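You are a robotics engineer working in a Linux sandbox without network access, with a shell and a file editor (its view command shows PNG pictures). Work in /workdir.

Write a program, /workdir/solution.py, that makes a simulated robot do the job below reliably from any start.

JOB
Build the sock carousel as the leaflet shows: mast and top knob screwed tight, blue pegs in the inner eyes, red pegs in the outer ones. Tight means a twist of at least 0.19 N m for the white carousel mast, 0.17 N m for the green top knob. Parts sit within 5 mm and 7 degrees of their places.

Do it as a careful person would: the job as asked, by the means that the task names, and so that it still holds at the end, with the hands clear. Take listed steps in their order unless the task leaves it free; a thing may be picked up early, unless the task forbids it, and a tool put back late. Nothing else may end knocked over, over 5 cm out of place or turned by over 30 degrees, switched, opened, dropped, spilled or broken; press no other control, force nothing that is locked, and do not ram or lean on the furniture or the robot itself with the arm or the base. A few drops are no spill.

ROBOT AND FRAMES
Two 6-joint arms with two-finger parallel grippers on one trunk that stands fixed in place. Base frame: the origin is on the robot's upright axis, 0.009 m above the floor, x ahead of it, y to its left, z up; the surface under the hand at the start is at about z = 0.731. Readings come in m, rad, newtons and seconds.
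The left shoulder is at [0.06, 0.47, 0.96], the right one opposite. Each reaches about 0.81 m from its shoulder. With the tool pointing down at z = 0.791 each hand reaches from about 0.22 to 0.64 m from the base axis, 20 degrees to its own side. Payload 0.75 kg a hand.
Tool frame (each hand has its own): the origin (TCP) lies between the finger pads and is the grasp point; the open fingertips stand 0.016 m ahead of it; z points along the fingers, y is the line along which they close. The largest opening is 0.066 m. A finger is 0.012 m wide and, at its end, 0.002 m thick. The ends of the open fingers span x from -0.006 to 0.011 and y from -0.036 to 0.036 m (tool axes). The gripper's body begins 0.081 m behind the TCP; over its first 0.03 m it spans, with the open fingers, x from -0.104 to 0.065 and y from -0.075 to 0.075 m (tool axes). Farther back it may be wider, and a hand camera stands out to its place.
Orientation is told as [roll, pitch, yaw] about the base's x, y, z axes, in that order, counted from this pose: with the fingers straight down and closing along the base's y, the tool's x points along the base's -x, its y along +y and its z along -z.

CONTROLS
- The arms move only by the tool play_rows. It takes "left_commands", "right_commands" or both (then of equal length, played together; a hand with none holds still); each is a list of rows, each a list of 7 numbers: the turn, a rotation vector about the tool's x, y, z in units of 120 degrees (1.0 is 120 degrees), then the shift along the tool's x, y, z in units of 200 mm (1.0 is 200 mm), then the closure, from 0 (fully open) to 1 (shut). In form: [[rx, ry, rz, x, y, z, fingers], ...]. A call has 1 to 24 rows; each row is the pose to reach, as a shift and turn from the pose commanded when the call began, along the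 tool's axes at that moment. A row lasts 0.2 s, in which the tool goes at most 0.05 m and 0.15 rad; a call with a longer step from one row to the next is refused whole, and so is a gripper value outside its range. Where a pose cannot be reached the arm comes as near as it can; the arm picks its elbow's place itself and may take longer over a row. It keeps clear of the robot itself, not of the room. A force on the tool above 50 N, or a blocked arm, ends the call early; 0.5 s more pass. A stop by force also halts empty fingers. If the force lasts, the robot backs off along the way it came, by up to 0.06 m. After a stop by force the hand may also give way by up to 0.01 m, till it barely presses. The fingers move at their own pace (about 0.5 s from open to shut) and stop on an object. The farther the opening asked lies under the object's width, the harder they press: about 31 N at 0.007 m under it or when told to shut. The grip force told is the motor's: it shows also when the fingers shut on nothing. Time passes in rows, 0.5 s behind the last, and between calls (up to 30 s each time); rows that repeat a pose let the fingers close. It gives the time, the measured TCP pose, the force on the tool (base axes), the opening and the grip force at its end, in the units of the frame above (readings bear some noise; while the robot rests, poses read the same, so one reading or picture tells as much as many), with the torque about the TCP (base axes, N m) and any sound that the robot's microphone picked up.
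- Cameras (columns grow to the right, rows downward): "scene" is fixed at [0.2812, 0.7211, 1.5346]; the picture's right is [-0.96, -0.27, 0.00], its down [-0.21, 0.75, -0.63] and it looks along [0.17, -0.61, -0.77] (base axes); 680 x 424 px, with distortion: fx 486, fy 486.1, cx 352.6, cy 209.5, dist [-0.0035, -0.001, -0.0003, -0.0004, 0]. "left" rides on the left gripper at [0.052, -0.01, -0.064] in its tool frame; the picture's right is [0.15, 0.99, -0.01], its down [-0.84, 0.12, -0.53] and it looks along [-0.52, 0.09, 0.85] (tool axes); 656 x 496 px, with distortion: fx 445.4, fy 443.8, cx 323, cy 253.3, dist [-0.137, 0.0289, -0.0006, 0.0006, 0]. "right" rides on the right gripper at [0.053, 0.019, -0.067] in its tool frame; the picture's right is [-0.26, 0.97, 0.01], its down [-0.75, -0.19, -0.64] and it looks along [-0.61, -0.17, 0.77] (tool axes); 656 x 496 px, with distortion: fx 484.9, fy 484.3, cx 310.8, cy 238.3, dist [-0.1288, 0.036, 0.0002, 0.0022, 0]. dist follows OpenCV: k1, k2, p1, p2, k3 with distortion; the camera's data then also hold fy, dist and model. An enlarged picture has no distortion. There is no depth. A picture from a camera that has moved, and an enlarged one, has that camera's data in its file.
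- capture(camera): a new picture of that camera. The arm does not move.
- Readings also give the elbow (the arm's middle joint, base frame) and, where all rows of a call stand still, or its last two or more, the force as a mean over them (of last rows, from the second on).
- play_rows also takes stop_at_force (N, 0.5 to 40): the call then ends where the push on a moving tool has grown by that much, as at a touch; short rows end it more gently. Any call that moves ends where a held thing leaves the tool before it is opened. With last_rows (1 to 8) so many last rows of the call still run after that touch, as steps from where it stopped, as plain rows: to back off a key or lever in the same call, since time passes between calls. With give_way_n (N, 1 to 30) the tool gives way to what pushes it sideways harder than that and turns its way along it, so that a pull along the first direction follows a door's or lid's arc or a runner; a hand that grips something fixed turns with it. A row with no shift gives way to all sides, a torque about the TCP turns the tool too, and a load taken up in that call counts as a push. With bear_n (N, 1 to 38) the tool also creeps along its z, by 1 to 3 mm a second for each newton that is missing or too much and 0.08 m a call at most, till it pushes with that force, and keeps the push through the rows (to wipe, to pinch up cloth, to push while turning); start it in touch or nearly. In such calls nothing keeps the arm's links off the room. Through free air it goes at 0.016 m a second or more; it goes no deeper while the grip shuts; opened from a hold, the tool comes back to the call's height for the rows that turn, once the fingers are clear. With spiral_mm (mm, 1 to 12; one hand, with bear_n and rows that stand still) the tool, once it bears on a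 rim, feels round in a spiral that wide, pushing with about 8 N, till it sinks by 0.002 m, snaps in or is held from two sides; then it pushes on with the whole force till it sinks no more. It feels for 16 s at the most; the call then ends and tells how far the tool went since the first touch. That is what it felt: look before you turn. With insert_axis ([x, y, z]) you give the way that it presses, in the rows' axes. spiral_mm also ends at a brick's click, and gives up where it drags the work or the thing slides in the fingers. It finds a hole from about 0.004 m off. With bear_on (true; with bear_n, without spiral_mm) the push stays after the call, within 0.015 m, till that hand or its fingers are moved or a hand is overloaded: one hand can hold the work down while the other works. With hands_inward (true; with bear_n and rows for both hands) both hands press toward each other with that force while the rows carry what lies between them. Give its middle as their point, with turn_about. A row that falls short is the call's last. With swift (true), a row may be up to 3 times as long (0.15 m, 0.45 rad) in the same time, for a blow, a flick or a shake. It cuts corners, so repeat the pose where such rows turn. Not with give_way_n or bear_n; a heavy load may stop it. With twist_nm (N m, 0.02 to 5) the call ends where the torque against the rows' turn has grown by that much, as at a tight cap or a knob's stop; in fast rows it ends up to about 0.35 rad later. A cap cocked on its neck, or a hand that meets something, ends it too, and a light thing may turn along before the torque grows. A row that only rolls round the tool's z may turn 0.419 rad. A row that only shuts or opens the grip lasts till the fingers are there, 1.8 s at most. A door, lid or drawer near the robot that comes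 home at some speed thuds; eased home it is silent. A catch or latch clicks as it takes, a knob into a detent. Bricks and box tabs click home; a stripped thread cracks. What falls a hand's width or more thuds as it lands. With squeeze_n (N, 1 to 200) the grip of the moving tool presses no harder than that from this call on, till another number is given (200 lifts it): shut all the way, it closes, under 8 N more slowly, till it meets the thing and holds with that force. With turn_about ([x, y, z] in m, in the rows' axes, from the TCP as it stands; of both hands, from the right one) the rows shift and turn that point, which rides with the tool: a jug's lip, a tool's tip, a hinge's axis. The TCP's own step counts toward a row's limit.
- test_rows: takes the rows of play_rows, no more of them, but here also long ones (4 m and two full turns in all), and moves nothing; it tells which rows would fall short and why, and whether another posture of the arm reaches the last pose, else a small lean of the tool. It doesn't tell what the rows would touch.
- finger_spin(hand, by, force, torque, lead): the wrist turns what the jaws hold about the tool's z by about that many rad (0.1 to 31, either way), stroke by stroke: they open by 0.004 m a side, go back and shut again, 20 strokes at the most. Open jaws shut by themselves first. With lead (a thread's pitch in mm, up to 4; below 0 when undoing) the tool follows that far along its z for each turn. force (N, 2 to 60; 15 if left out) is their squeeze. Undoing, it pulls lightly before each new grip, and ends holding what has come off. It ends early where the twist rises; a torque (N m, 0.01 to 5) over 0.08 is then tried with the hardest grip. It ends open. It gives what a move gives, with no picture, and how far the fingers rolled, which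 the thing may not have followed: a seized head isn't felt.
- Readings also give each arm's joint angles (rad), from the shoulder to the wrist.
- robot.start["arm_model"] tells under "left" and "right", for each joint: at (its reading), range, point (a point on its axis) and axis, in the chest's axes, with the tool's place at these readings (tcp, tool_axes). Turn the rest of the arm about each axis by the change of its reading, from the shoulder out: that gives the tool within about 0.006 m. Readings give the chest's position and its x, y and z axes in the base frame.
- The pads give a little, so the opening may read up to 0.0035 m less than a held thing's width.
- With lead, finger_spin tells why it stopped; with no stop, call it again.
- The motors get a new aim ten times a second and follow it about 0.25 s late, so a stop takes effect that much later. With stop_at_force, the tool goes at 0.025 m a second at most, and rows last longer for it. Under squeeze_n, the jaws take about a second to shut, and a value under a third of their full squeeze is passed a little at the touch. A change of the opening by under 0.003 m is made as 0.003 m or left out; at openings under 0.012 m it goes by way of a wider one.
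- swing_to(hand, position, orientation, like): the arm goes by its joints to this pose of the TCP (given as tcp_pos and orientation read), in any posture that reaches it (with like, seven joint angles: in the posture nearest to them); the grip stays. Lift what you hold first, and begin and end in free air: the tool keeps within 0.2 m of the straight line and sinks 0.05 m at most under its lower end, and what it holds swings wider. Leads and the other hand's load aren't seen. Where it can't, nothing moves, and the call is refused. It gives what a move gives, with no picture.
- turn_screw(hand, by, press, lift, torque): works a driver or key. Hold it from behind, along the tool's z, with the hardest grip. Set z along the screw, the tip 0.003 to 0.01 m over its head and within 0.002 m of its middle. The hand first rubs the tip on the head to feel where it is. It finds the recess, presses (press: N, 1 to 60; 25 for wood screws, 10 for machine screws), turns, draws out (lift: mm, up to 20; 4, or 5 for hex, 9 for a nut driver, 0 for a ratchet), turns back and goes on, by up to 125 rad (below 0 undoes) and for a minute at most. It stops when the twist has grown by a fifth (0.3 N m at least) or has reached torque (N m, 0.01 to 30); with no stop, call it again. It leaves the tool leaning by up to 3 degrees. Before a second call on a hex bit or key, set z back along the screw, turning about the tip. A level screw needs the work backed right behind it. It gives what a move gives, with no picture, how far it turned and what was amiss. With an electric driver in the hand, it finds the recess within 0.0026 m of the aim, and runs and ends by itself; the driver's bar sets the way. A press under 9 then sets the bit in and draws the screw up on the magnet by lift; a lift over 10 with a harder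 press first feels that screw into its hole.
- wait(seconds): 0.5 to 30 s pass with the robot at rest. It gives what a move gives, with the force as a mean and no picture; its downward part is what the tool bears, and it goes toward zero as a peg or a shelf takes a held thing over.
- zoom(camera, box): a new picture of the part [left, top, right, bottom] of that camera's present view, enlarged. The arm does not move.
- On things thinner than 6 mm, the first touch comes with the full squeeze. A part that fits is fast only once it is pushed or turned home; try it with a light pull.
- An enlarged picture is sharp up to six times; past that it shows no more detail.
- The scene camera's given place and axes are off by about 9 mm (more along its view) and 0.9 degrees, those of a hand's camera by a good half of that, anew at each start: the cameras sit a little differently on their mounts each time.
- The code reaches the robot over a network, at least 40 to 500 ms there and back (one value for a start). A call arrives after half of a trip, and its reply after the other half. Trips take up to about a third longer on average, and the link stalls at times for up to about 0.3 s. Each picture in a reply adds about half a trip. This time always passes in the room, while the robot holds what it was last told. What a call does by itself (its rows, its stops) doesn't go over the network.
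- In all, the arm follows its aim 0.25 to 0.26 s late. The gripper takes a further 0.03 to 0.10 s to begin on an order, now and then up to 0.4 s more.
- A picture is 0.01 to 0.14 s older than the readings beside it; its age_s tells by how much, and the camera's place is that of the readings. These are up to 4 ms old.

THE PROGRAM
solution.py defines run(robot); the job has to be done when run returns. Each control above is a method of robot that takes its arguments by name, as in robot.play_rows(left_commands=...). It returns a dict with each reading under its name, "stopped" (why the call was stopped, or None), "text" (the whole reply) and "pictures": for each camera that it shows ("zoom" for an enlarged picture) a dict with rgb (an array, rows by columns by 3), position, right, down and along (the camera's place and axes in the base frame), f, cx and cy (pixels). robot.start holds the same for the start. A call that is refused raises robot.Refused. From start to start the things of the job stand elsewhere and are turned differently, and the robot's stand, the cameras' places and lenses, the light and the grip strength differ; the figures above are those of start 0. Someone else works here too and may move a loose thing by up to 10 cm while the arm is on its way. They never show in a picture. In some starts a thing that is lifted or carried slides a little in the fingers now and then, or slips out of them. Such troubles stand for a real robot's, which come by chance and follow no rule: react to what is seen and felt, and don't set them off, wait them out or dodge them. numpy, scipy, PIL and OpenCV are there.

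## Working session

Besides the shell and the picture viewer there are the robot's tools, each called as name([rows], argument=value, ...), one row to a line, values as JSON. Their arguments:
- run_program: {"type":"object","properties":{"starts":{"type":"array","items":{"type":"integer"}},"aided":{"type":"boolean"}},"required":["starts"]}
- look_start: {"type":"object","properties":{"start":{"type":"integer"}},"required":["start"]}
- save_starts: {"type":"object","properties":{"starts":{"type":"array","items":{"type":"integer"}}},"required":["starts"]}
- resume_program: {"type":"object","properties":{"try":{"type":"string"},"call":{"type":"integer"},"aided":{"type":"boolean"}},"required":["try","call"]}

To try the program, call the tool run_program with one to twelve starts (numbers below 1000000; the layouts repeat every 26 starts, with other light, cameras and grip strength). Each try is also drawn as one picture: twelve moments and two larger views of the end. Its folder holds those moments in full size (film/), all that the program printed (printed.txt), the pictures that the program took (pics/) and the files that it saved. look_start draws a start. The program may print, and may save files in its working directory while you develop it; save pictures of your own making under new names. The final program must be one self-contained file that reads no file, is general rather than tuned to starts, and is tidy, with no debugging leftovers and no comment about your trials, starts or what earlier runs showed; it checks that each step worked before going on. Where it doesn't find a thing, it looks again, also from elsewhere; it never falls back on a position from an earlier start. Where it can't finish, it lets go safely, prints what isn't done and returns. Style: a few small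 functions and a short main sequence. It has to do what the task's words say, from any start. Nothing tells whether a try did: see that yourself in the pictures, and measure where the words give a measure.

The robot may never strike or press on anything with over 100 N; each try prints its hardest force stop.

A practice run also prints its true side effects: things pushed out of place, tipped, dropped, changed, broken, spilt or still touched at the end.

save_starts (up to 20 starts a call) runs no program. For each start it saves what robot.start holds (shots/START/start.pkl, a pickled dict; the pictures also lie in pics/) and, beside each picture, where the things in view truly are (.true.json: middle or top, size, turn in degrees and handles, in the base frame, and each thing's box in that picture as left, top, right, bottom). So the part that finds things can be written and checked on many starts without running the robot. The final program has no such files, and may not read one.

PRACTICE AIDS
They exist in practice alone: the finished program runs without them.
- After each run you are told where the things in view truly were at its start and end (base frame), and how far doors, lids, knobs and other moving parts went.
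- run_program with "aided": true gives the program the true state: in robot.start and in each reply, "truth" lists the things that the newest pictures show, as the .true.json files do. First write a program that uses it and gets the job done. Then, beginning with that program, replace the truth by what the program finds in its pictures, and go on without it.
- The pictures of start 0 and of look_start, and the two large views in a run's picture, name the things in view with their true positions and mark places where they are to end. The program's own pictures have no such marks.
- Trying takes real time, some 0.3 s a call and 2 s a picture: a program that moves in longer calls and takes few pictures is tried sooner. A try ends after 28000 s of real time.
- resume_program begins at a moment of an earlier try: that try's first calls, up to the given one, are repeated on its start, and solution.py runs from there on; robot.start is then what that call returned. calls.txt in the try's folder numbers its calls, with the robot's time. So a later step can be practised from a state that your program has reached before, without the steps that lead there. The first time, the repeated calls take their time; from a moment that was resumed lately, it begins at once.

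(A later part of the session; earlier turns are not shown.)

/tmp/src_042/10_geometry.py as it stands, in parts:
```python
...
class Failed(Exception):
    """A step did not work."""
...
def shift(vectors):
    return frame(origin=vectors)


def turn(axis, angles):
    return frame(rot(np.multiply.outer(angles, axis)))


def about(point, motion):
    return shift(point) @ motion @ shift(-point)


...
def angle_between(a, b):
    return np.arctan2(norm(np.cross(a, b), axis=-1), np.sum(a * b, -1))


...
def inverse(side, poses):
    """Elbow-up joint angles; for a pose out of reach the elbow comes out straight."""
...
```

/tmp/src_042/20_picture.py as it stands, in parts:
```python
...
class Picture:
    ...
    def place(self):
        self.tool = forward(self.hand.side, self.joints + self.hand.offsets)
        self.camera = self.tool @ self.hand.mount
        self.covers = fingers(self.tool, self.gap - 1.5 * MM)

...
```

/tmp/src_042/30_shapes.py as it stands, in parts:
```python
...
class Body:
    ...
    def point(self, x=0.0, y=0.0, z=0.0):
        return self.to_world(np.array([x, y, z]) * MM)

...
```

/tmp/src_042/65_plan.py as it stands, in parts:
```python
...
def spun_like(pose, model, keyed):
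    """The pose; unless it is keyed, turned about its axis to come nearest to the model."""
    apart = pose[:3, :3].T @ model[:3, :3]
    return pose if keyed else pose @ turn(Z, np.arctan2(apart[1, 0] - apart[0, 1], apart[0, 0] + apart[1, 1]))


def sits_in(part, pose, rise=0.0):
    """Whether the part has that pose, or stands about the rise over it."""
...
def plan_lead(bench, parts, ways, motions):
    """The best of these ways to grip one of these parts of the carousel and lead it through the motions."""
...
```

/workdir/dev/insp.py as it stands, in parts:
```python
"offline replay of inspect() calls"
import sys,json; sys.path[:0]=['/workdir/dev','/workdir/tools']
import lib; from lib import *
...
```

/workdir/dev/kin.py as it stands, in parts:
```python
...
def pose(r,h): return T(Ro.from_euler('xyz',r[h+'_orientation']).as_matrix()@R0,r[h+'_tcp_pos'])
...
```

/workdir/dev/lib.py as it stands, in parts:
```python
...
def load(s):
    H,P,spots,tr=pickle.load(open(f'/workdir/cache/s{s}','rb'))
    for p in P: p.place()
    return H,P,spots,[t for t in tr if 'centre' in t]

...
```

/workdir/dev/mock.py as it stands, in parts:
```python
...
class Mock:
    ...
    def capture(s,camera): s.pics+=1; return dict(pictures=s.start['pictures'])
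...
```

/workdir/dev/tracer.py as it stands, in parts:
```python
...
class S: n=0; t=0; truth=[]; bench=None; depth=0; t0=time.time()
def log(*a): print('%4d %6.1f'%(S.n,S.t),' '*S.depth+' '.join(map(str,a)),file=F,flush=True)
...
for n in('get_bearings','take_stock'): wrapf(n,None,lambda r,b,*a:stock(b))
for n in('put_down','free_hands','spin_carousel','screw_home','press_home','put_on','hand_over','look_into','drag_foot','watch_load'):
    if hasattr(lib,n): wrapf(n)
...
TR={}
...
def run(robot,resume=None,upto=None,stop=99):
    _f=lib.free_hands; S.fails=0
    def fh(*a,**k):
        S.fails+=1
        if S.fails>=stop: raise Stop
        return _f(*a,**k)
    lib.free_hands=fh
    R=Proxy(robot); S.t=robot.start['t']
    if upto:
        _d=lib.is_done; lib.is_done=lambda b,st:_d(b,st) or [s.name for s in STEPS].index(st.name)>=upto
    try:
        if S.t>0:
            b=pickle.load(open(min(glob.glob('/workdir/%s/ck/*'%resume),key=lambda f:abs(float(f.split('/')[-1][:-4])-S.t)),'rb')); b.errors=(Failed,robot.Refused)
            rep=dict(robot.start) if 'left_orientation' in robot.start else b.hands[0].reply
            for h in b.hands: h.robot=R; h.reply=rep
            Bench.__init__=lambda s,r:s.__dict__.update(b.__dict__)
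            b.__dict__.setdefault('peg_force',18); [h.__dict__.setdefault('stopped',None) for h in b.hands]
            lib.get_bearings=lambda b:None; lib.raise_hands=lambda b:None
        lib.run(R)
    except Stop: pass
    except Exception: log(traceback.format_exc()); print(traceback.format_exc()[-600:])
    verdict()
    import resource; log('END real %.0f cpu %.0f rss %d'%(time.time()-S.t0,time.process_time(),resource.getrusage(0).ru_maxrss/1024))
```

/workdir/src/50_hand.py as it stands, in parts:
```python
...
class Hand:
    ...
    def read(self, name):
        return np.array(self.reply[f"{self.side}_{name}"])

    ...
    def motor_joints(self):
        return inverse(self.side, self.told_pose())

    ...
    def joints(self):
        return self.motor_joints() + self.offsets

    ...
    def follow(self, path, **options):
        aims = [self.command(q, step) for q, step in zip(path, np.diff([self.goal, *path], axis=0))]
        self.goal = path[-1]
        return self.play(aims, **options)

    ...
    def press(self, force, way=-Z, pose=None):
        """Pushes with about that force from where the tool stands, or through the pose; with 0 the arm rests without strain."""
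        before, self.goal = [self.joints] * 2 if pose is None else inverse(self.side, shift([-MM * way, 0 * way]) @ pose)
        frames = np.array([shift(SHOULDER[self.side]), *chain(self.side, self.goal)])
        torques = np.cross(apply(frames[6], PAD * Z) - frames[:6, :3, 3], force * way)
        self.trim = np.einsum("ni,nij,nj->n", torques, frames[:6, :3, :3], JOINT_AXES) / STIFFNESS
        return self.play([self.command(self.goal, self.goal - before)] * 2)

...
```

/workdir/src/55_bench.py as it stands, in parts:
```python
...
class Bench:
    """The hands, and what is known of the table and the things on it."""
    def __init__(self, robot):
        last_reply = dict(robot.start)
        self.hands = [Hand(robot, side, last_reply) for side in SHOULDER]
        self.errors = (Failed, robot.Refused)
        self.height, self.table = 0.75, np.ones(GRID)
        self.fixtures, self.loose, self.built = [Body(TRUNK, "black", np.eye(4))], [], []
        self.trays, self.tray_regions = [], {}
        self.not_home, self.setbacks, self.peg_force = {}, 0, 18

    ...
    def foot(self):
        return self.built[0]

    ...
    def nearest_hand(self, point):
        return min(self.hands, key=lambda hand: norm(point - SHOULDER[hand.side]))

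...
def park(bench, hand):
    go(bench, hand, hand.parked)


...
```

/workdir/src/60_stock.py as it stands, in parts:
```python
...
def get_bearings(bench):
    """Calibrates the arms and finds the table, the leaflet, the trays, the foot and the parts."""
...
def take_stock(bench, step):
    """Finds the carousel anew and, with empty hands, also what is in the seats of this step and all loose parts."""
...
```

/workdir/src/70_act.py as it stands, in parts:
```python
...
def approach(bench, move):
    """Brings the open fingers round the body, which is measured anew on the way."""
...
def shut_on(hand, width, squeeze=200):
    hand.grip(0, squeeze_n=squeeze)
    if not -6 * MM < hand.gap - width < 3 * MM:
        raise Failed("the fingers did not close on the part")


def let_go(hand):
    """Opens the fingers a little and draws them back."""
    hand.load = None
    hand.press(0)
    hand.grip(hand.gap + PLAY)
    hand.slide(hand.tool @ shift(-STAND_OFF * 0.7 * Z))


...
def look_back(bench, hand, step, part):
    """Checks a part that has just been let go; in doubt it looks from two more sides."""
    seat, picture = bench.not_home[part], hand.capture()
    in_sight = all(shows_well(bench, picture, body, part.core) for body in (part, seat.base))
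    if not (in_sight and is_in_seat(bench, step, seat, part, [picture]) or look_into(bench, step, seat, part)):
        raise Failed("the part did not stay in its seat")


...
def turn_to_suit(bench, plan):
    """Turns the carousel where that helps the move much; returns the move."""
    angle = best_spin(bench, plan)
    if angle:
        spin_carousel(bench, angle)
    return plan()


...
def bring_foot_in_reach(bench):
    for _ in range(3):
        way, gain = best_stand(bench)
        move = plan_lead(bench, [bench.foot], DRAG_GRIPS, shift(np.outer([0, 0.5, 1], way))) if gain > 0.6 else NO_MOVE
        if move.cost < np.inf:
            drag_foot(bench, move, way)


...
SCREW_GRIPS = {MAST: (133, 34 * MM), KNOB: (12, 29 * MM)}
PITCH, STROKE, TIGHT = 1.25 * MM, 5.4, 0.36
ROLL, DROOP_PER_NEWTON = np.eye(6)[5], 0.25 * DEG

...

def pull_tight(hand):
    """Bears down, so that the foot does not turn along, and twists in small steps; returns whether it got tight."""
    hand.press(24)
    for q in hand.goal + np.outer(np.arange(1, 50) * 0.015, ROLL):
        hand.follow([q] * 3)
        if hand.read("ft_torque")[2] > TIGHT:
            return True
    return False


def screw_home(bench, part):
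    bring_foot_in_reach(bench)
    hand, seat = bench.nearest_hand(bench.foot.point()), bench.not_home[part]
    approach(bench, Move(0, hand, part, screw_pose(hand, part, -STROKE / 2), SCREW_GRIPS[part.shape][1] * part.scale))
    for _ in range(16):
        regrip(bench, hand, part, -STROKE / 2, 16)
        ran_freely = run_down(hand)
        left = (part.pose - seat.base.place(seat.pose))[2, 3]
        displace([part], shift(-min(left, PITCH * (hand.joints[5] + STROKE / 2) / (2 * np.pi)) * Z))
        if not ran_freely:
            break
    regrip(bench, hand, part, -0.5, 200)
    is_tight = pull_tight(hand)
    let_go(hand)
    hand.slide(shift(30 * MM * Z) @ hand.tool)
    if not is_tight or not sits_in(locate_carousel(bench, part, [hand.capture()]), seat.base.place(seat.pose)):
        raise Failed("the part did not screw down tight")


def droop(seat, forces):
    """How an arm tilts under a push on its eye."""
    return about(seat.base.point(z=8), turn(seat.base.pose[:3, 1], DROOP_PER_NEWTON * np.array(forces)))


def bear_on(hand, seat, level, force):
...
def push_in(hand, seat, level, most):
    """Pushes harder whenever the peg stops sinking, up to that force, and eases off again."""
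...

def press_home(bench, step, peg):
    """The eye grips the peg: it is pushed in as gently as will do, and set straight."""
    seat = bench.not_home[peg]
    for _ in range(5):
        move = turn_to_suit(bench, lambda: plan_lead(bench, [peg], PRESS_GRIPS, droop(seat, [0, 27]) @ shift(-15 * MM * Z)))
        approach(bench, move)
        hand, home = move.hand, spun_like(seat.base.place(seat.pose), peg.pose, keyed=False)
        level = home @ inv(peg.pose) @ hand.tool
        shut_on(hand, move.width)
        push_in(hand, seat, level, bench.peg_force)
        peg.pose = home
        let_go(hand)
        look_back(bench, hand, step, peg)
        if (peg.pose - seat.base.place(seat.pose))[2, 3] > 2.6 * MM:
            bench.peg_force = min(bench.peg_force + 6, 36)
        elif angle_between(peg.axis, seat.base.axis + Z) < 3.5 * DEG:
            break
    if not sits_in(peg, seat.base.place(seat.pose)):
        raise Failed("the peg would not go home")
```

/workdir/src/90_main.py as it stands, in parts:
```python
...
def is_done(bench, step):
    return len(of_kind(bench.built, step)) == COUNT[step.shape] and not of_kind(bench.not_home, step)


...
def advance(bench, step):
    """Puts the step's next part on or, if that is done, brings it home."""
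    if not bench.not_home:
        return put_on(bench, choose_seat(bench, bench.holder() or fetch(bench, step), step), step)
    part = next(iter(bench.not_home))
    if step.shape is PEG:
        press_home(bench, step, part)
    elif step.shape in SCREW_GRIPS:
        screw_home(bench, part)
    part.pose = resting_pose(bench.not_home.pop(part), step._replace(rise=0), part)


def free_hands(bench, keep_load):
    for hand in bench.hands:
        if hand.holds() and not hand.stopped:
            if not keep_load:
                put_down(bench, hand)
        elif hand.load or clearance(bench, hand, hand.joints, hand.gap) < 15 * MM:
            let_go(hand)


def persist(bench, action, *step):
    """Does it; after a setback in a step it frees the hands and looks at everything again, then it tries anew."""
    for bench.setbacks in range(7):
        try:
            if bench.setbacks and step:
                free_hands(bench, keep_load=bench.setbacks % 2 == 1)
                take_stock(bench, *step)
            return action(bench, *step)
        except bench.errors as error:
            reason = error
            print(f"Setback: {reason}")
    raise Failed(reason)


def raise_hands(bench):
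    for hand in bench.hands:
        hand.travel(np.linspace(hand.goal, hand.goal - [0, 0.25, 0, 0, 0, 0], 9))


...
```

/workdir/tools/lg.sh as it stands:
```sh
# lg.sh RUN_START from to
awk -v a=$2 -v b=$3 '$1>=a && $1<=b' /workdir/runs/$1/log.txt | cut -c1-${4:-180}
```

```bash
cd /workdir && cat > tools/pushes.py <<'E'
import sys,glob,re
for f in sorted(sum([glob.glob('/workdir/runs/%s_*/log.txt'%r) for r in sys.argv[1:]],[])):
    o=[];col='';pend=None
    for l in open(f):
        if 'CKPT' in l: col=l.split('CKPT')[1].split()[0][0]; o.append('|') if o and o[-1]!='|' else 0
        if ' push ' in l:
            s=re.findall(r'(\d+)/(-?\d+):(-?[\d.]+)',l); pend='%s%dN low%.0f'%(col,max(int(x[0]) for x in s),min(float(x[2]) for x in s))
        if 'is_in_seat' in l and pend:
            m=re.search(r'rel\(\S+ \S+ (\S+)\) tilt (\S+)',l); o.append(pend+' z%s t%s,'%m.groups()); pend=None
    if o: print(f.split('/')[-2],*o[:30])
E
python tools/pushes.py 043; sh tools/lg.sh 043_start27 1345 1409 300 | grep -E "push|is_in"; sh tools/lg.sh 043_start63 555 572 150; sh tools/lg.sh 043_start63 268 275 150;  sh tools/lg.sh 043_start81 912 919 150
```

```text
043_start27 b18N low-10 z0.9 t2.2, | b18N low-9 z5.4 t8.7, b24N low-10 z1.1 t1.5, | b24N low-12 z0.5 t1.7, | b24N low-0 z9.2 t8.4, b30N low-5 z5.7 t7.2, b36N low-8 z3.1 t7.5, b36N low-6 z1.7 t4.3, b36N low-7 z1.9 t4.5, | r21N low-22 z0.4 t3.0, | r33N low-17 z1.0 t5.6, r36N low-17 z1.4 t1.6, | r21N low-24 z0.7 t2.7, | r21N low-25 z1.4 t1.8,
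043_start30 b18N low-12 z0.7 t1.4, | b18N low-11 z0.6 t1.4, | b18N low-9 z0.0 t0.5, | b18N low-9 z0.7 t1.7, | r18N low-23 z0.8 t2.5, | r18N low-17 z0.6 t1.2, | r18N low-26 z1.0 t1.7, | r18N low-25 z0.7 t2.4,
043_start32 b18N low-11 z1.0 t0.3, | b18N low-7 z-0.0 t0.6, | b18N low-8 z1.2 t3.1, | b18N low-8 z1.2 t3.5, | r18N low-26 z1.1 t3.3, | r18N low-22 z0.5 t1.7, | r18N low-28 z0.4 t0.5, | r18N low-30 z0.5 t0.7,
043_start59 b18N low-4 z2.9 t3.3, b24N low-8 z1.7 t0.7, | b24N low-8 z1.0 t4.0, | b24N low-9 z1.1 t2.6, | b24N low-9 z1.0 t1.3, | r24N low-22 z0.9 t1.0, | r24N low-19 z0.7 t4.2, | r24N low-20 z0.7 t1.7, | r24N low-23 z1.4 t2.8,
043_start60 b18N low-8 z1.1 t1.5, | b18N low-7 z0.8 t2.8, | b18N low-8 z1.8 t6.6, b18N low-8 z1.5 t3.9, | b18N low-9 z0.8 t0.3, | r18N low-25 z1.4 t3.1, | r18N low-22 z0.9 t3.3, | r18N low-26 z0.4 t1.1, | r18N low-22 z-0.0 t5.1, r18N low-14 z0.5 t3.2, | r18N low-27 z1.2 t3.7, | r18N low-25 z0.9 t3.7, | r18N low-26 z1.2 t0.9, | r18N low-13 z-0.2 t7.7, r18N low-15 z1.0 t3.7, | r18N low-26 z0.4 t1.1, | r18N low-25 z0.8 t1.6,
043_start62 b18N low-9 z1.2 t3.0, | b18N low-7 z1.6 t3.6, | b18N low-10 z1.6 t3.3, | b18N low-9 z1.0 t0.2, | r18N low-16 z2.4 t8.4, r24N low-18 z1.3 t2.3, | r24N low-24 z1.3 t1.0, | r24N low-23 z1.0 t2.5, | r24N low-19 z0.8 t2.9,
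043_start63 b18N low-7 z1.8 t0.4, | b18N low-8 z1.7 t2.5, | b18N low-6 z0.9 t2.2, | b18N low-7 z1.4 t2.8, | r18N low-18 z1.2 t3.9, | r18N low-19 z0.9 t0.4, | r18N low-19 z1.0 t0.4, | r18N low-18 z1.3 t0.8,
043_start81 b18N low-8 z1.1 t0.2, | b18N low-8 z-0.0 t1.1, | b18N low-9 z1.0 t1.5, | b18N low-10 z1.4 t1.4, | r18N low-23 z0.3 t1.3, | r18N low-20 z0.6 t0.3, | r18N low-6 z1.4 t2.5, | r18N low-23 z0.6 t0.5, | r18N low-22 z0.5 t0.8,
1378 2221.1   is_in_seat -> True rel(-0.2 0.4 7.2) tilt 1.7
1403 2259.7   push 3/4:-2.2 3/8:-6.6 3/10:-8.8 3/10:-10.6 3/11:-11.3 6/11:-14.6 6/15:-15.4 9/17:-16.7 12/17:-18.6 12/21:-19.1 15/23:-20.7 15/25:-21.6 18/26:-24.0 18/27:-24.9 21/8:-9.8 9/16:-10.0 3/11:-10.0 0/7:-9.9 (1.6 -0.8 -9.8) <-0.3 -0.1 -0.1>
1407 2264.1   is_in_seat -> True rel(0.0 0.3 1.4) tilt 1.8
 557  974.3   fit ARM 0.90 (0.2 -0.1 0.8) <0.1 1.0 -0.0> err(1.2 -0.4 0.7)
 559  976.1   fit ARM 0.92 (-0.2 -0.2 0.3) <0.0 0.3 -0.0> err(1.0 -0.6 1.0)
 561  978.5  approach -> F[0.  0.1 3.3] T[-0.18 -0.25  0.02] gap 23.8
 562  979.8  shut_on -> w 12.9 F[-0.5 -0.3  3.6] T[-0.17 -0.28  0.06] gap 11.8
 564  982.1  fit ARM 0.47 (0.3 -0.2 0.4) <-0.2 -0.2 -0.1> err(0.7 0.3 1.3)
 564  982.1  put_on 
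 568  996.5   line_up left cost 0.3 at (299.0 52.6 990.6) tilt 1 q[-1.06  0.43  1.2   0.01  1.5   2.3 ] nudge(0.0 0.0 0.0)
 569  996.5    fit ARM 0.47 (-0.2 0.1 -1.0) <0.8 -0.7 -0.5> err(2.1 0.6 -0.0)
 569  996.5    fit FOOTx7 0.91 (1.6 -1.9 2.4) <-0.0 0.0 0.2> err(2.0 -0.9 4.6)
 569  996.5    fit HUB 0.92 (-0.1 0.0 -0.1) <-0.0 -0.0 0.0> err(1.8 0.1 1.5)
 571  998.9    fit ARM 0.39 (0.3 0.4 1.3) <-0.4 0.9 -0.3> err(1.5 0.6 2.0)
 571  998.9    fit ARM 0.38 (-0.0 -0.3 0.2) <-0.3 0.3 0.5> err(1.2 -0.3 0.7)
 571  998.9    FAILED in line_up a part is not where it was
 571  998.9 free_hands 
 571  998.9 take_stock 
 269  449.9   fit FOOTx2 0.95 (-0.1 0.2 0.2) <-0.0 0.0 -0.2> err(1.5 -0.4 3.5)
 269  449.9   fit MAST 0.95 (-0.0 -0.2 -0.1) <-0.2 0.0 0.0> err(1.5 -0.5 1.7)
 269  449.9 advance CKPT black collar real 703
 269  449.9  approach COLLAR left cost 0.4 at (524.6 294.1 773.4) tilt 10 q[-0.37  0.66  1.6   0.02  0.71 -0.12]
 273  457.7   fit COLLAR 0.86 (0.3 0.5 0.6) <0.1 -0.3 0.1> err(1.6 -0.1 -0.2)
 275  459.3   fit COLLAR 0.05 (-6.4 0.5 -0.4) <4.7 2.7 -1.1> err(26.2 -0.6 -0.4)
 275  459.3   FAILED in approach a part is not where it was
 275  459.3 free_hands 
 275  459.3 take_stock 
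 912 1519.6   push 3/6:-1.7 3/10:-5.7 3/11:-7.9 3/11:-8.9 6/13:-12.5 6/15:-13.2 9/18:-14.6 12/20:-15.7 15/22:-18.3 15/21:-20.9 15/24:-21.1 18/27:-23.0
 916 1523.2    fit FOOTx14 0.81 (-0.5 -0.3 -0.0) <0.0 -0.0 0.6> err(-2.6 -2.3 3.4)
 916 1523.2    fit ARM 0.89 (0.0 0.2 -0.5) <0.2 -0.0 0.1> err(-2.6 -2.9 0.2)
 916 1523.2    fit PEG 0.89 (0.0 0.2 -0.2) <0.3 -1.2 -0.8> err(-3.2 -3.6 0.3)
 916 1523.2    fit PEG 0.89 (0.0 0.1 -5.1) <0.3 -1.2 -1.7> err(-3.2 -3.6 0.4)
 916 1523.2    fit PEG 0.46 (-0.0 0.1 -5.2) <-1.0 0.0 -2.4> err(-3.6 -4.1 5.3)
 916 1523.2    fit PEG 0.32 (0.4 0.5 -4.1) <-3.5 2.3 -2.4> err(-4.0 -4.5 11.4)
 916 1523.2    fit PEG 0.18 (0.2 0.5 -3.6) <-2.3 1.1 -2.1> err(-3.7 -4.0 16.9)
 916 1523.2   is_in_seat -> True rel(0.1 0.2 0.3) tilt 1.3
 916 1523.2 advance CKPT red pegs real 2738
 916 1523.2  approach PEG right cost 1.0 at (438.1 -296.5 818.0) tilt 45 q[ 0.15  0.74  1.49  0.61  1.47 -2.44]
 919 1531.7   fit PEG 0.31 (-0.4 -0.1 0.0) <0.5 -0.2 -1.0> err(-3.5 -2.1 -0.8)
 919 1531.7   FAILED in approach a part is not where it was
 919 1531.7 free_hands 
 919 1531.7 take_stock 
```

```bash
cd /workdir && rm -rf runs/043_start60/survey[2-9]* runs/043_start60/survey1[0-9][0-9][0-9][0-9].pkl; python - <<'E'
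import pickle,glob,numpy as np,re
for d in sorted(glob.glob('/workdir/runs/043_*')):
    try: TR=pickle.load(open(d+'/truths.pkl','rb'))
    except Exception: continue
    L=[l for l in open(d+'/log.txt') if 'pull_tight' in l]; ks=[int(l.split()[0]) for l in L]
    def rel(a,b,k0):
        o=[]
        for k in sorted(TR):
            y={t['name']:t['yaw'] for t in TR[k]}
            if k>k0 and a in y and b in y: o.append((y[a]-y[b])%360)
        return o[0],min(o),max(o),o[-1]
    print(d[-11:],rel('white carousel mast','weighted carousel foot',ks[0]),rel('green top knob','white carousel mast',ks[1]),[re.search(r'roll \S+',l)[0]+' '+re.search(r'(\S+) *\] gap',l)[1] for l in L])
E
python - <<'E'
import sys; sys.path.insert(0,'/workdir/tools'); from ed import *
sub('70_','ROLL, DROOP_PER_NEWTON = np.eye(6)[5], 0.25 * DEG','ROLL = np.eye(6)[5]')
fn('droop','''
def droop(seat, forces):
    """How an arm tilts under a push on its eye: first within its play, then by bending."""
    return about(seat.base.point(z=8), turn(seat.base.pose[:3, 1], np.interp(forces, [0, 3, 36], [0.5, 4, 13]) * DEG))
''')
fn('press_home','''
def press_home(bench, step, peg):
    """The eye grips the peg: it is pushed in as gently as will do, and set straight."""
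    seat = bench.not_home[peg]
    for pushes in range(5):
        if (peg.pose - seat.base.place(seat.pose))[2, 3] > 2.6 * MM:
            bench.peg_force = min(bench.peg_force + 6 * (pushes > 0), 36)
        elif angle_between(peg.axis, seat.base.axis + Z) < (3.5 + 0.3 * pushes) * DEG:
            break
        move = turn_to_suit(bench, lambda: plan_lead(bench, [peg], PRESS_GRIPS, droop(seat, [0, 15]) @ shift(-15 * MM * Z)))
        approach(bench, move)
        hand, home = move.hand, spun_like(seat.base.place(seat.pose), peg.pose, keyed=False)
        level = home @ inv(peg.pose) @ hand.tool
        shut_on(hand, move.width)
        push_in(hand, seat, level, bench.peg_force)
        peg.pose = home
        let_go(hand)
        look_back(bench, hand, step, peg)
    if not sits_in(peg, seat.base.place(seat.pose)):
        raise Failed("the peg would not go home")
''')
fn('persist','''
def persist(bench, action, *step):
    """Does it; after a setback in a step it frees the hands and looks at everything again, then it tries anew."""
    for bench.setbacks in itertools.count():
        try:
            if bench.setbacks and step:
                free_hands(bench, keep_load=bench.setbacks % 2 == 1)
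                take_stock(bench, *step)
            return action(bench, *step)
        except bench.errors as error:
            print(f"Setback in {step[0].name if step else 'finding the parts'}: {error}")
            bench.patience -= 1
            if bench.setbacks == 6 or not bench.patience:
                raise
''')
sub('55_','self.not_home, self.setbacks, self.peg_force = {}, 0, 18','self.not_home, self.peg_force = {}, 18\n        self.setbacks, self.patience = 0, 14')
s=open('/workdir/dev/tracer.py').read()
s=s.replace("            S.n+=1\n","            S.n+=1\n            if time.time()-S.t0>6500: raise Stop\n").replace("b.__dict__.setdefault('peg_force',18)","b.__dict__.setdefault('peg_force',18); b.__dict__.setdefault('patience',14)")
open('/workdir/dev/tracer.py','w').write(s)
E
grep -n "while " src/*.py
```

```text
043_start27 (286.0, 286.0, 292.0, 292.0) (153.0, 152.0, 153.0, 153.0) ['roll -0.28 0.38', 'roll -0.37 0.41']
043_start30 (137.0, 137.0, 138.0, 137.0) (57.0, 56.0, 57.0, 57.0) ['roll -0.30 0.37', 'roll 0.12 0.41']
src/60_stock.py:26:    while len(chosen) < count and costs.min() < np.inf:
src/60_stock.py:30:    while chosen:
src/70_act.py:108:    while left > 0.8 * MM:
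src/70_act.py:297:    while force <= most and not hand.stopped and norm(hand.read("force")) < 43 and (level - hand.tool)[2, 3] < 45 * MM:
src/90_main.py:67:            while not is_done(bench, step):Traceback (most recent call last):
  File "<stdin>", line 12, in <module>
  File "<stdin>", line 11, in rel
IndexError: list index out of range
```

```bash
cd /workdir && cat > tools/loosen.py <<'E'
import pickle,glob,numpy as np,re,sys
for d in sorted(sum([glob.glob('/workdir/runs/%s_*'%r) for r in sys.argv[1:]],[])):
    try: TR=pickle.load(open(d+'/truths.pkl','rb'))
    except Exception: continue
    L=[l for l in open(d+'/log.txt') if 'pull_tight' in l]; ks=[int(l.split()[0]) for l in L]
    if len(ks)<2: continue
    def rel(a,b,k0):
        o=[]
        for k in sorted(TR):
            y={t['name']:t['yaw'] for t in TR[k]}
            if k>k0 and a in y and b in y:
                v=int(y[a]-y[b])%360
                if not o or abs((v-o[-1][1]+180)%360-180)>1: o.append((k,v))
        return o
    print(d[-11:],ks,'mast',rel('white carousel mast','weighted carousel foot',ks[0]),'knob',rel('green top knob','white carousel mast',ks[-1]),[re.search(r'roll \S+',l)[0]+' '+re.search(r'(\S+) *\] gap',l)[1] for l in L])
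E
python tools/loosen.py 041 042 043
```

```text
041_start31 [239, 802] mast [(244, 322)] knob [(842, 342)] ['roll -0.50 0.42', 'roll -0.39 0.45']
041_start33 [312, 725] mast [(317, 161)] knob [(730, 260)] ['roll -0.22 0.4', 'roll -0.40 0.37']
041_start34 [250, 558] mast [(255, 271)] knob [] ['roll -0.49 0.5', 'roll -0.49 0.46']
041_start36 [248, 616] mast [(253, 295), (595, 298), (621, 295)] knob [] ['roll -0.34 0.53', 'roll -0.31 0.39']
041_start37 [268, 624] mast [(273, 44)] knob [] ['roll -0.33 0.4', 'roll -0.37 0.37']
041_start38 [277, 1120] mast [(282, 63)] knob [(1125, 122)] ['roll -0.39 0.45', 'roll -0.49 0.37']
/041_start9 [345, 744] mast [(350, 172), (1091, 177)] knob [] ['roll -0.33 0.42', 'roll -0.42 0.39']
042_start27 [262, 721] mast [(267, 291), (959, 293), (1092, 295)] knob [(726, 131)] ['roll -0.17 0.37', 'roll -0.36 0.44']
042_start28 [265, 584] mast [(270, 277), (795, 279), (829, 284)] knob [] ['roll -0.35 0.41', 'roll -0.42 0.4']
042_start29 [435, 928] mast [(440, 117), (1410, 119)] knob [] ['roll -0.41 0.49', 'roll -0.33 0.39']
042_start30 [263, 670] mast [(268, 138), (1158, 140)] knob [(914, 75)] ['roll -0.29 0.38', 'roll -0.13 0.42']
042_start32 [274, 975] mast [(279, 305), (1296, 45), (1503, 37)] knob [] ['roll -0.35 0.43', 'roll -0.29 0.39']
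042_start35 [241, 816] mast [(246, 343)] knob [] ['roll -0.49 0.5', 'roll -0.47 0.46']
042_start55 [348, 667] mast [(353, 231)] knob [] ['roll -0.50 0.41', 'roll -0.42 0.38']
042_start64 [271, 678] mast [(276, 291)] knob [] ['roll -0.42 0.46', 'roll -0.41 0.47']
043_start27 [259, 688] mast [(264, 286), (1280, 291)] knob [(844, 153)] ['roll -0.28 0.38', 'roll -0.37 0.41']
043_start30 [251, 682] mast [(256, 137)] knob [(911, 57)] ['roll -0.30 0.37', 'roll 0.12 0.41']
043_start32 [266, 621] mast [(271, 184)] knob [] ['roll -0.49 0.37', 'roll -0.23 0.4']
043_start59 [264, 667] mast [(269, 163)] knob [] ['roll -0.39 0.48', 'roll -0.39 0.42']
043_start62 [257, 658] mast [(262, 130)] knob [] ['roll -0.31 0.46', 'roll -0.26 0.47']
043_start63 [264, 769] mast [(269, 61), (774, 55)] knob [] ['roll -0.40 0.38', 'roll -0.28 0.38']
043_start81 [246, 605] mast [(251, 301)] knob [(610, 108)] ['roll -0.48 0.41', 'roll -0.27 0.38']
```

```bash
cd /workdir; grep -l "crack" runs/04*/log.txt; grep "CKPT white mast" runs/043_start63/log.txt; cat > dev/threadx.py <<'E'
import tracer; from tracer import *
def pt(hand):
    hand.press(24); q=hand.goal.copy()
    def step(d,i):
        q[5]+=d; hand.follow([q.copy()]*3); s=''
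        if i%3==0:
            hand.capture(); y={t['name']:t['yaw'] for t in S.truth}; s='mast %s foot %s'%(y.get('white carousel mast'),y.get('weighted carousel foot'))
        T=hand.read('ft_torque')[2]
        log('X cmd %.3f roll %.3f T %.2f Tj %.3f Fz %.0f'%(q[5],hand.joints[5],T,10.4*(inverse(hand.side,hand.aim)-hand.motor_joints())[5],hand.read('force')[2]),s); return T
    for i in range(50):
        if step(0.01,i)>0.55: break
    for i in range(36): step(-0.02,i)
    for i in range(50):
        if step(0.02,i)>0.7: break
    raise Stop
lib.pull_tight=pt
E
cat > solution.py <<'E'
import sys; sys.path[:0]=['/workdir/dev','/workdir/tools']
def run(robot):
    import threadx,tracer; tracer.run(robot,resume='runs/043_start63')
E
```

```text
  79  123.0 advance CKPT white mast real 351
 171  291.3 advance CKPT white mast real 516
```

resume_program(try="043_start63", call=171, aided=true)

```text
start 63: the program ran to its end; ended at 566 s after 224 calls; force stops 0; side effects: sc mast is still touched; picture: runs/044_start63/film.png
truly, at the start (base frame, m): weighted carousel foot middle [0.465, 0.032, 0.774], turned 176.0 degrees; black thrust collar middle [0.522, 0.295, 0.759], turned 131.0 degrees; green square hub middle [0.508, 0.389, 0.769], turned 74.0 degrees; white carousel arm middle [0.277, 0.33, 0.772], turned -89.0 degrees; blue swivel peg middle [0.32, -0.125, 0.797], turned -87.0 degrees; red swivel peg middle [0.324, -0.229, 0.797], turned -29.0 degrees; white carousel arm middle [0.331, 0.331, 0.772], turned -89.0 degrees; blue swivel peg middle [0.327, -0.281, 0.797], turned 31.0 degrees; red swivel peg middle [0.419, -0.173, 0.797], turned 101.0 degrees; white carousel arm middle [0.385, 0.331, 0.77], turned 91.0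 degrees; blue swivel peg middle [0.417, -0.121, 0.797], turned -134.0 degrees; red swivel peg middle [0.421, -0.224, 0.797], turned 161.0 degrees; white carousel arm middle [0.431, 0.318, 0.772], turned 82.0 degrees; blue swivel peg middle [0.424, -0.276, 0.797], turned -157.0 degrees; red swivel peg middle [0.322, -0.177, 0.797], turned 164.0 degrees; white carousel mast middle [0.516, -0.289, 0.858], turned 50.0 degrees
truly, at the end (base frame, m): weighted carousel foot middle [0.324, 0.046, 0.774], turned 173.0 degrees; black thrust collar middle [0.522, 0.295, 0.759], turned 131.0 degrees; green square hub middle [0.508, 0.389, 0.769], turned 74.0 degrees; white carousel arm middle [0.277, 0.33, 0.772], turned -89.0 degrees; blue swivel peg middle [0.32, -0.125, 0.797], turned -87.0 degrees; red swivel peg middle [0.324, -0.229, 0.797], turned -29.0 degrees; white carousel arm middle [0.331, 0.331, 0.772], turned -89.0 degrees; blue swivel peg middle [0.327, -0.281, 0.797], turned 31.0 degrees; red swivel peg middle [0.419, -0.173, 0.797], turned 101.0 degrees; white carousel arm middle [0.385, 0.331, 0.77], turned 91.0 degrees; blue swivel peg middle [0.417, -0.121, 0.797], turned -134.0 degrees; red swivel peg middle [0.421, -0.224, 0.797], turned 161.0 degrees; white carousel arm middle [0.431, 0.318, 0.772], turned 82.0 degrees; blue swivel peg middle [0.424, -0.276, 0.797], turned -157.0 degrees; red swivel peg middle [0.322, -0.177, 0.797], turned 164.0 degrees; white carousel mast middle [0.324, 0.046, 0.89], turned -117.0 degrees
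```

```bash
cd /workdir && grep -E "X cmd|NOTE|run_down" runs/044_start63/log.txt | cut -c14-90 | awk '/mast/ || NR<22 || /NOTE/' | sed 's/X cmd//'
```

```text
 run_down -> True roll 2.70 F[-0.1  0.3  7.3] T[-0.33 -0.22  0.05] gap 35.7
 run_down -> True roll 2.70 F[ 4.  -6.2  8.2] T[-0.18 -0.09  0.06] gap 35.5
 run_down -> True roll 2.69 F[ 2.4 -4.1  8.8] T[-0.67  0.18  0.05] gap 35.7
 run_down -> True roll 2.69 F[-2.4  4.8  5.2] T[-0.72  0.08  0.01] gap 35.9
 run_down -> True roll 2.69 F[ 6.3 -8.7 12.2] T[-0.13 -0.08  0.07] gap 35.7
  NOTE play_rows stopped in row 16 (left hand): the torque grew by the amount
 run_down -> False roll -0.62 F[-3.5  6.3 -0.3] T[ 0.02 -0.06 -0.2 ] gap 35.5
  -0.492 roll -0.502 T 0.08 Tj 0.101 Fz 25 mast -101.0 foot 173.0
  -0.482 roll -0.502 T 0.22 Tj 0.203 Fz 26 
  -0.472 roll -0.487 T 0.24 Tj 0.157 Fz 27 
  -0.462 roll -0.483 T 0.17 Tj 0.215 Fz 20 mast -102.0 foot 173.0
  -0.452 roll -0.469 T 0.22 Tj 0.169 Fz 21 
  -0.442 roll -0.464 T 0.24 Tj 0.221 Fz 20 
  -0.432 roll -0.451 T 0.21 Tj 0.190 Fz 23 mast -104.0 foot 173.0
  -0.422 roll -0.441 T 0.20 Tj 0.190 Fz 27 
  -0.412 roll -0.437 T 0.24 Tj 0.257 Fz 21 
  -0.402 roll -0.425 T 0.28 Tj 0.231 Fz 20 mast -105.0 foot 173.0
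  -0.392 roll -0.415 T 0.26 Tj 0.234 Fz 20 
  -0.382 roll -0.406 T 0.22 Tj 0.242 Fz 21 
  -0.372 roll -0.396 T 0.25 Tj 0.242 Fz 20 mast -107.0 foot 173.0
  -0.362 roll -0.387 T 0.25 Tj 0.254 Fz 18 
  -0.342 roll -0.372 T 0.26 Tj 0.313 Fz 20 mast -108.0 foot 173.0
  -0.312 roll -0.342 T 0.35 Tj 0.305 Fz 27 mast -110.0 foot 173.0
  -0.282 roll -0.313 T 0.30 Tj 0.314 Fz 20 mast -111.0 foot 173.0
  -0.252 roll -0.280 T 0.30 Tj 0.286 Fz 18 mast -113.0 foot 173.0
  -0.222 roll -0.256 T 0.33 Tj 0.349 Fz 19 mast -115.0 foot 173.0
  -0.192 roll -0.224 T 0.32 Tj 0.331 Fz 19 mast -116.0 foot 173.0
  -0.162 roll -0.205 T 0.40 Tj 0.448 Fz 22 mast -117.0 foot 173.0
  -0.162 roll -0.206 T 0.45 Tj 0.450 Fz 26 mast -117.0 foot 173.0
  -0.222 roll -0.206 T -0.19 Tj -0.168 Fz 22 mast -117.0 foot 173.0
  -0.282 roll -0.246 T -0.32 Tj -0.375 Fz 22 mast -115.0 foot 173.0
  -0.342 roll -0.307 T -0.32 Tj -0.363 Fz 24 mast -112.0 foot 173.0
  -0.402 roll -0.376 T -0.28 Tj -0.275 Fz 24 mast -108.0 foot 173.0
  -0.462 roll -0.441 T -0.23 Tj -0.220 Fz 27 mast -104.0 foot 173.0
  -0.522 roll -0.505 T -0.19 Tj -0.183 Fz 24 mast -100.0 foot 173.0
  -0.582 roll -0.568 T -0.15 Tj -0.148 Fz 26 mast -97.0 foot 173.0
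  -0.642 roll -0.636 T -0.13 Tj -0.070 Fz 24 mast -93.0 foot 173.0
  -0.702 roll -0.701 T -0.04 Tj -0.013 Fz 25 mast -89.0 foot 173.0
  -0.762 roll -0.753 T -0.05 Tj -0.097 Fz 25 mast -86.0 foot 173.0
  -0.822 roll -0.817 T -0.03 Tj -0.051 Fz 26 mast -83.0 foot 173.0
  -0.842 roll -0.858 T 0.03 Tj 0.161 Fz 27 mast -80.0 foot 173.0
  -0.782 roll -0.793 T 0.02 Tj 0.110 Fz 22 mast -84.0 foot 173.0
  -0.722 roll -0.726 T 0.04 Tj 0.040 Fz 20 mast -88.0 foot 173.0
  -0.662 roll -0.673 T 0.07 Tj 0.110 Fz 20 mast -91.0 foot 173.0
  -0.602 roll -0.611 T 0.13 Tj 0.090 Fz 17 mast -94.0 foot 173.0
  -0.542 roll -0.560 T 0.16 Tj 0.185 Fz 26 mast -97.0 foot 173.0
  -0.482 roll -0.503 T 0.20 Tj 0.213 Fz 26 mast -101.0 foot 173.0
  -0.422 roll -0.447 T 0.25 Tj 0.261 Fz 26 mast -104.0 foot 173.0
  -0.362 roll -0.388 T 0.26 Tj 0.267 Fz 25 mast -107.0 foot 173.0
  -0.302 roll -0.328 T 0.31 Tj 0.267 Fz 25 mast -111.0 foot 173.0
  -0.242 roll -0.281 T 0.36 Tj 0.398 Fz 18 mast -113.0 foot 173.0
  -0.182 roll -0.218 T 0.34 Tj 0.375 Fz 27 mast -117.0 foot 173.0
  -0.122 roll -0.202 T 0.83 Tj 0.829 Fz 20 mast -117.0 foot 173.0
```

```bash
cd /workdir; python - <<'E'
import sys; sys.path.insert(0,'/workdir/tools'); from ed import *
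sub('70_','PITCH, STROKE, TIGHT = 1.25 * MM, 5.4, 0.36\nROLL = np.eye(6)[5]','PITCH, STROKE, ROLL = 1.25 * MM, 5.4, np.eye(6)[5]\nFULL_TWIST, LEAST_TWIST = 0.5, 0.26')
fn('pull_tight','''
def pull_tight(hand):
    """Bears down, so that the foot does not turn along, and twists in small steps; returns whether it got tight."""
    hand.press(24)
    twists = []
    for q in hand.goal + np.outer(np.arange(1, 60) * 0.015, ROLL):
        hand.follow([q] * 3)
        twists.append(hand.read("ft_torque")[2])
        if twists[-1] > FULL_TWIST:
            return True
    return np.mean(twists[-8:]) > LEAST_TWIST
''')
sub('70_','''def screw_home(bench, part):
    bring_foot_in_reach(bench)
    hand, seat = bench.nearest_hand(bench.foot.point()), bench.not_home[part]
''','''def screw_home(bench, part, seat, strokes=16):
    bring_foot_in_reach(bench)
    hand = bench.nearest_hand(bench.foot.point())
''')
sub('70_','for _ in range(16):','for _ in range(strokes):')
sub('70_','''def press_home(bench, step, peg):
    """The eye grips the peg: it is pushed in as gently as will do, and set straight."""
    seat = bench.not_home[peg]
''','''def press_home(bench, step, peg, seat):
    """The eye grips the peg: it is pushed in as gently as will do, and set straight."""
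''')
sub('90_','''    part = next(iter(bench.not_home))
    if step.shape is PEG:
        press_home(bench, step, part)
    elif step.shape in SCREW_GRIPS:
        screw_home(bench, part)
''','''    part, seat = next(iter(bench.not_home.items()))
    if step.shape is PEG:
        press_home(bench, step, part, seat)
    elif step.shape in SCREW_GRIPS:
        screw_home(bench, part, seat)
''')
sub('90_','def free_hands(','''def retighten(bench):
    """Pressing the pegs in may turn the mast back a little; a twist on the knob goes through both threads."""
    knob = next(part for part in bench.built if part.shape is KNOB)
    screw_home(bench, knob, Seat(knob, np.eye(4)), strokes=0)


def free_hands(''')
fn('persist','''
def persist(bench, action, step=None):
    """Does it; after a setback in a step it frees the hands and looks at everything again, then it tries anew."""
    for bench.setbacks in itertools.count():
        try:
            if bench.setbacks and step:
                free_hands(bench, keep_load=bench.setbacks % 2 == 1)
                take_stock(bench, step)
            return action()
        except bench.errors as error:
            print(f"Setback ({step.name if step else 'finding the parts'}): {error}")
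            bench.patience -= 1
            if bench.setbacks == 6 or not bench.patience:
                raise
''')
fn('run','''
def run(robot):
    bench = Bench(robot)
    try:
        raise_hands(bench)
        persist(bench, lambda: get_bearings(bench))
        for step in STEPS:
            while not is_done(bench, step):
                persist(bench, lambda: advance(bench, step), step)
        persist(bench, lambda: retighten(bench), STEPS[-1])
        print("The carousel is built.")
    except bench.errors as error:
        left = [step.name for step in STEPS if not is_done(bench, step)] + ["the last check of tightness"]
        print(f"Giving up: {error}. Not done: {', '.join(left)}.")
        with contextlib.suppress(*bench.errors):
            free_hands(bench, keep_load=False)
    for hand in bench.hands:
        with contextlib.suppress(*bench.errors):
            park(bench, hand)
''')
E
cat > tools/build.py <<'E'
import glob,re
s='\n\n\n'.join(open(f).read().strip('\n') for f in sorted(glob.glob('/workdir/src/*.py')))+'\n'
open('/workdir/solution.py','w').write(s); compile(s,'solution.py','exec'); print(s.count('\n'),'lines, longest',max(map(len,s.split('\n'))))
E
OMP_NUM_THREADS=1 python dev/mock.py 12 > /tmp/m1 & OMP_NUM_THREADS=1 python dev/mock.py 1 > /tmp/m2; wait; cat /tmp/m1 /tmp/m2; python tools/build.py
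```

```text
12 (727 605) [look 5] (607 500) m:R90/1.8 c:L25/2.9 h:R10/0.6 a:L31/2.6 a:L-12/3.2 SPIN45 a:L31/2.8 a:L-25/3.5 k:L25/0.7 b:R10/0.2 b:R18/0.5 b:R10/0.5 b:R25/0.5 r:R10/0.2 r:R31/0.7 r:R37/0.8 SPIN135 r:R10/0.2 The carousel is built.
| sim 1713 calls 764 pics 254 cpu 41
1 (668 466) (594 495) m:R31/0.7 c:L25/2.8 h:L25/2.9 a:L31/2.0 SPIN-90 a:L31/2.0 SPIN-90 a:L25/2.1 SPIN45 a:L-25/3.1 k:R10/0.2 b:R10/0.1 b:R10/0.4 b:R10/0.4 b:R31/0.7 r:R10/0.2 r:R18/0.5 r:R37/0.9 SPIN90 r:R10/0.3 The carousel is built.
| sim 1549 calls 726 pics 231 cpu 34
1832 lines, longest 145
```

```bash
cd /workdir && python tools/build.py && grep -nE "open\(|pickle|import os|import sys|truth" solution.py; tail -45 solution.py; cp solution.py /tmp/solution_v1.py; ls runs | tail -3
```

```text
1832 lines, longest 145
        if hand.holds() and not hand.stopped:
            if not keep_load:
                put_down(bench, hand)
        elif hand.load or clearance(bench, hand, hand.joints, hand.gap) < 15 * MM:
            let_go(hand)


def persist(bench, action, step=None):
    """Does it; after a setback in a step it frees the hands and looks at everything again, then it tries anew."""
    for bench.setbacks in itertools.count():
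        try:
            if bench.setbacks and step:
                free_hands(bench, keep_load=bench.setbacks % 2 == 1)
                take_stock(bench, step)
            return action()
        except bench.errors as error:
            print(f"Setback ({step.name if step else 'finding the parts'}): {error}")
            bench.patience -= 1
            if bench.setbacks == 6 or not bench.patience:
                raise


def raise_hands(bench):
    for hand in bench.hands:
        hand.travel(np.linspace(hand.goal, hand.goal - [0, 0.25, 0, 0, 0, 0], 9))


def run(robot):
    bench = Bench(robot)
    try:
        raise_hands(bench)
        persist(bench, lambda: get_bearings(bench))
        for step in STEPS:
            while not is_done(bench, step):
                persist(bench, lambda: advance(bench, step), step)
        persist(bench, lambda: retighten(bench), STEPS[-1])
        print("The carousel is built.")
    except bench.errors as error:
        left = [step.name for step in STEPS if not is_done(bench, step)] + ["the last check of tightness"]
        print(f"Giving up: {error}. Not done: {', '.join(left)}.")
        with contextlib.suppress(*bench.errors):
            free_hands(bench, keep_load=False)
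    for hand in bench.hands:
        with contextlib.suppress(*bench.errors):
            park(bench, hand)
043_start63
043_start81
044_start63
```

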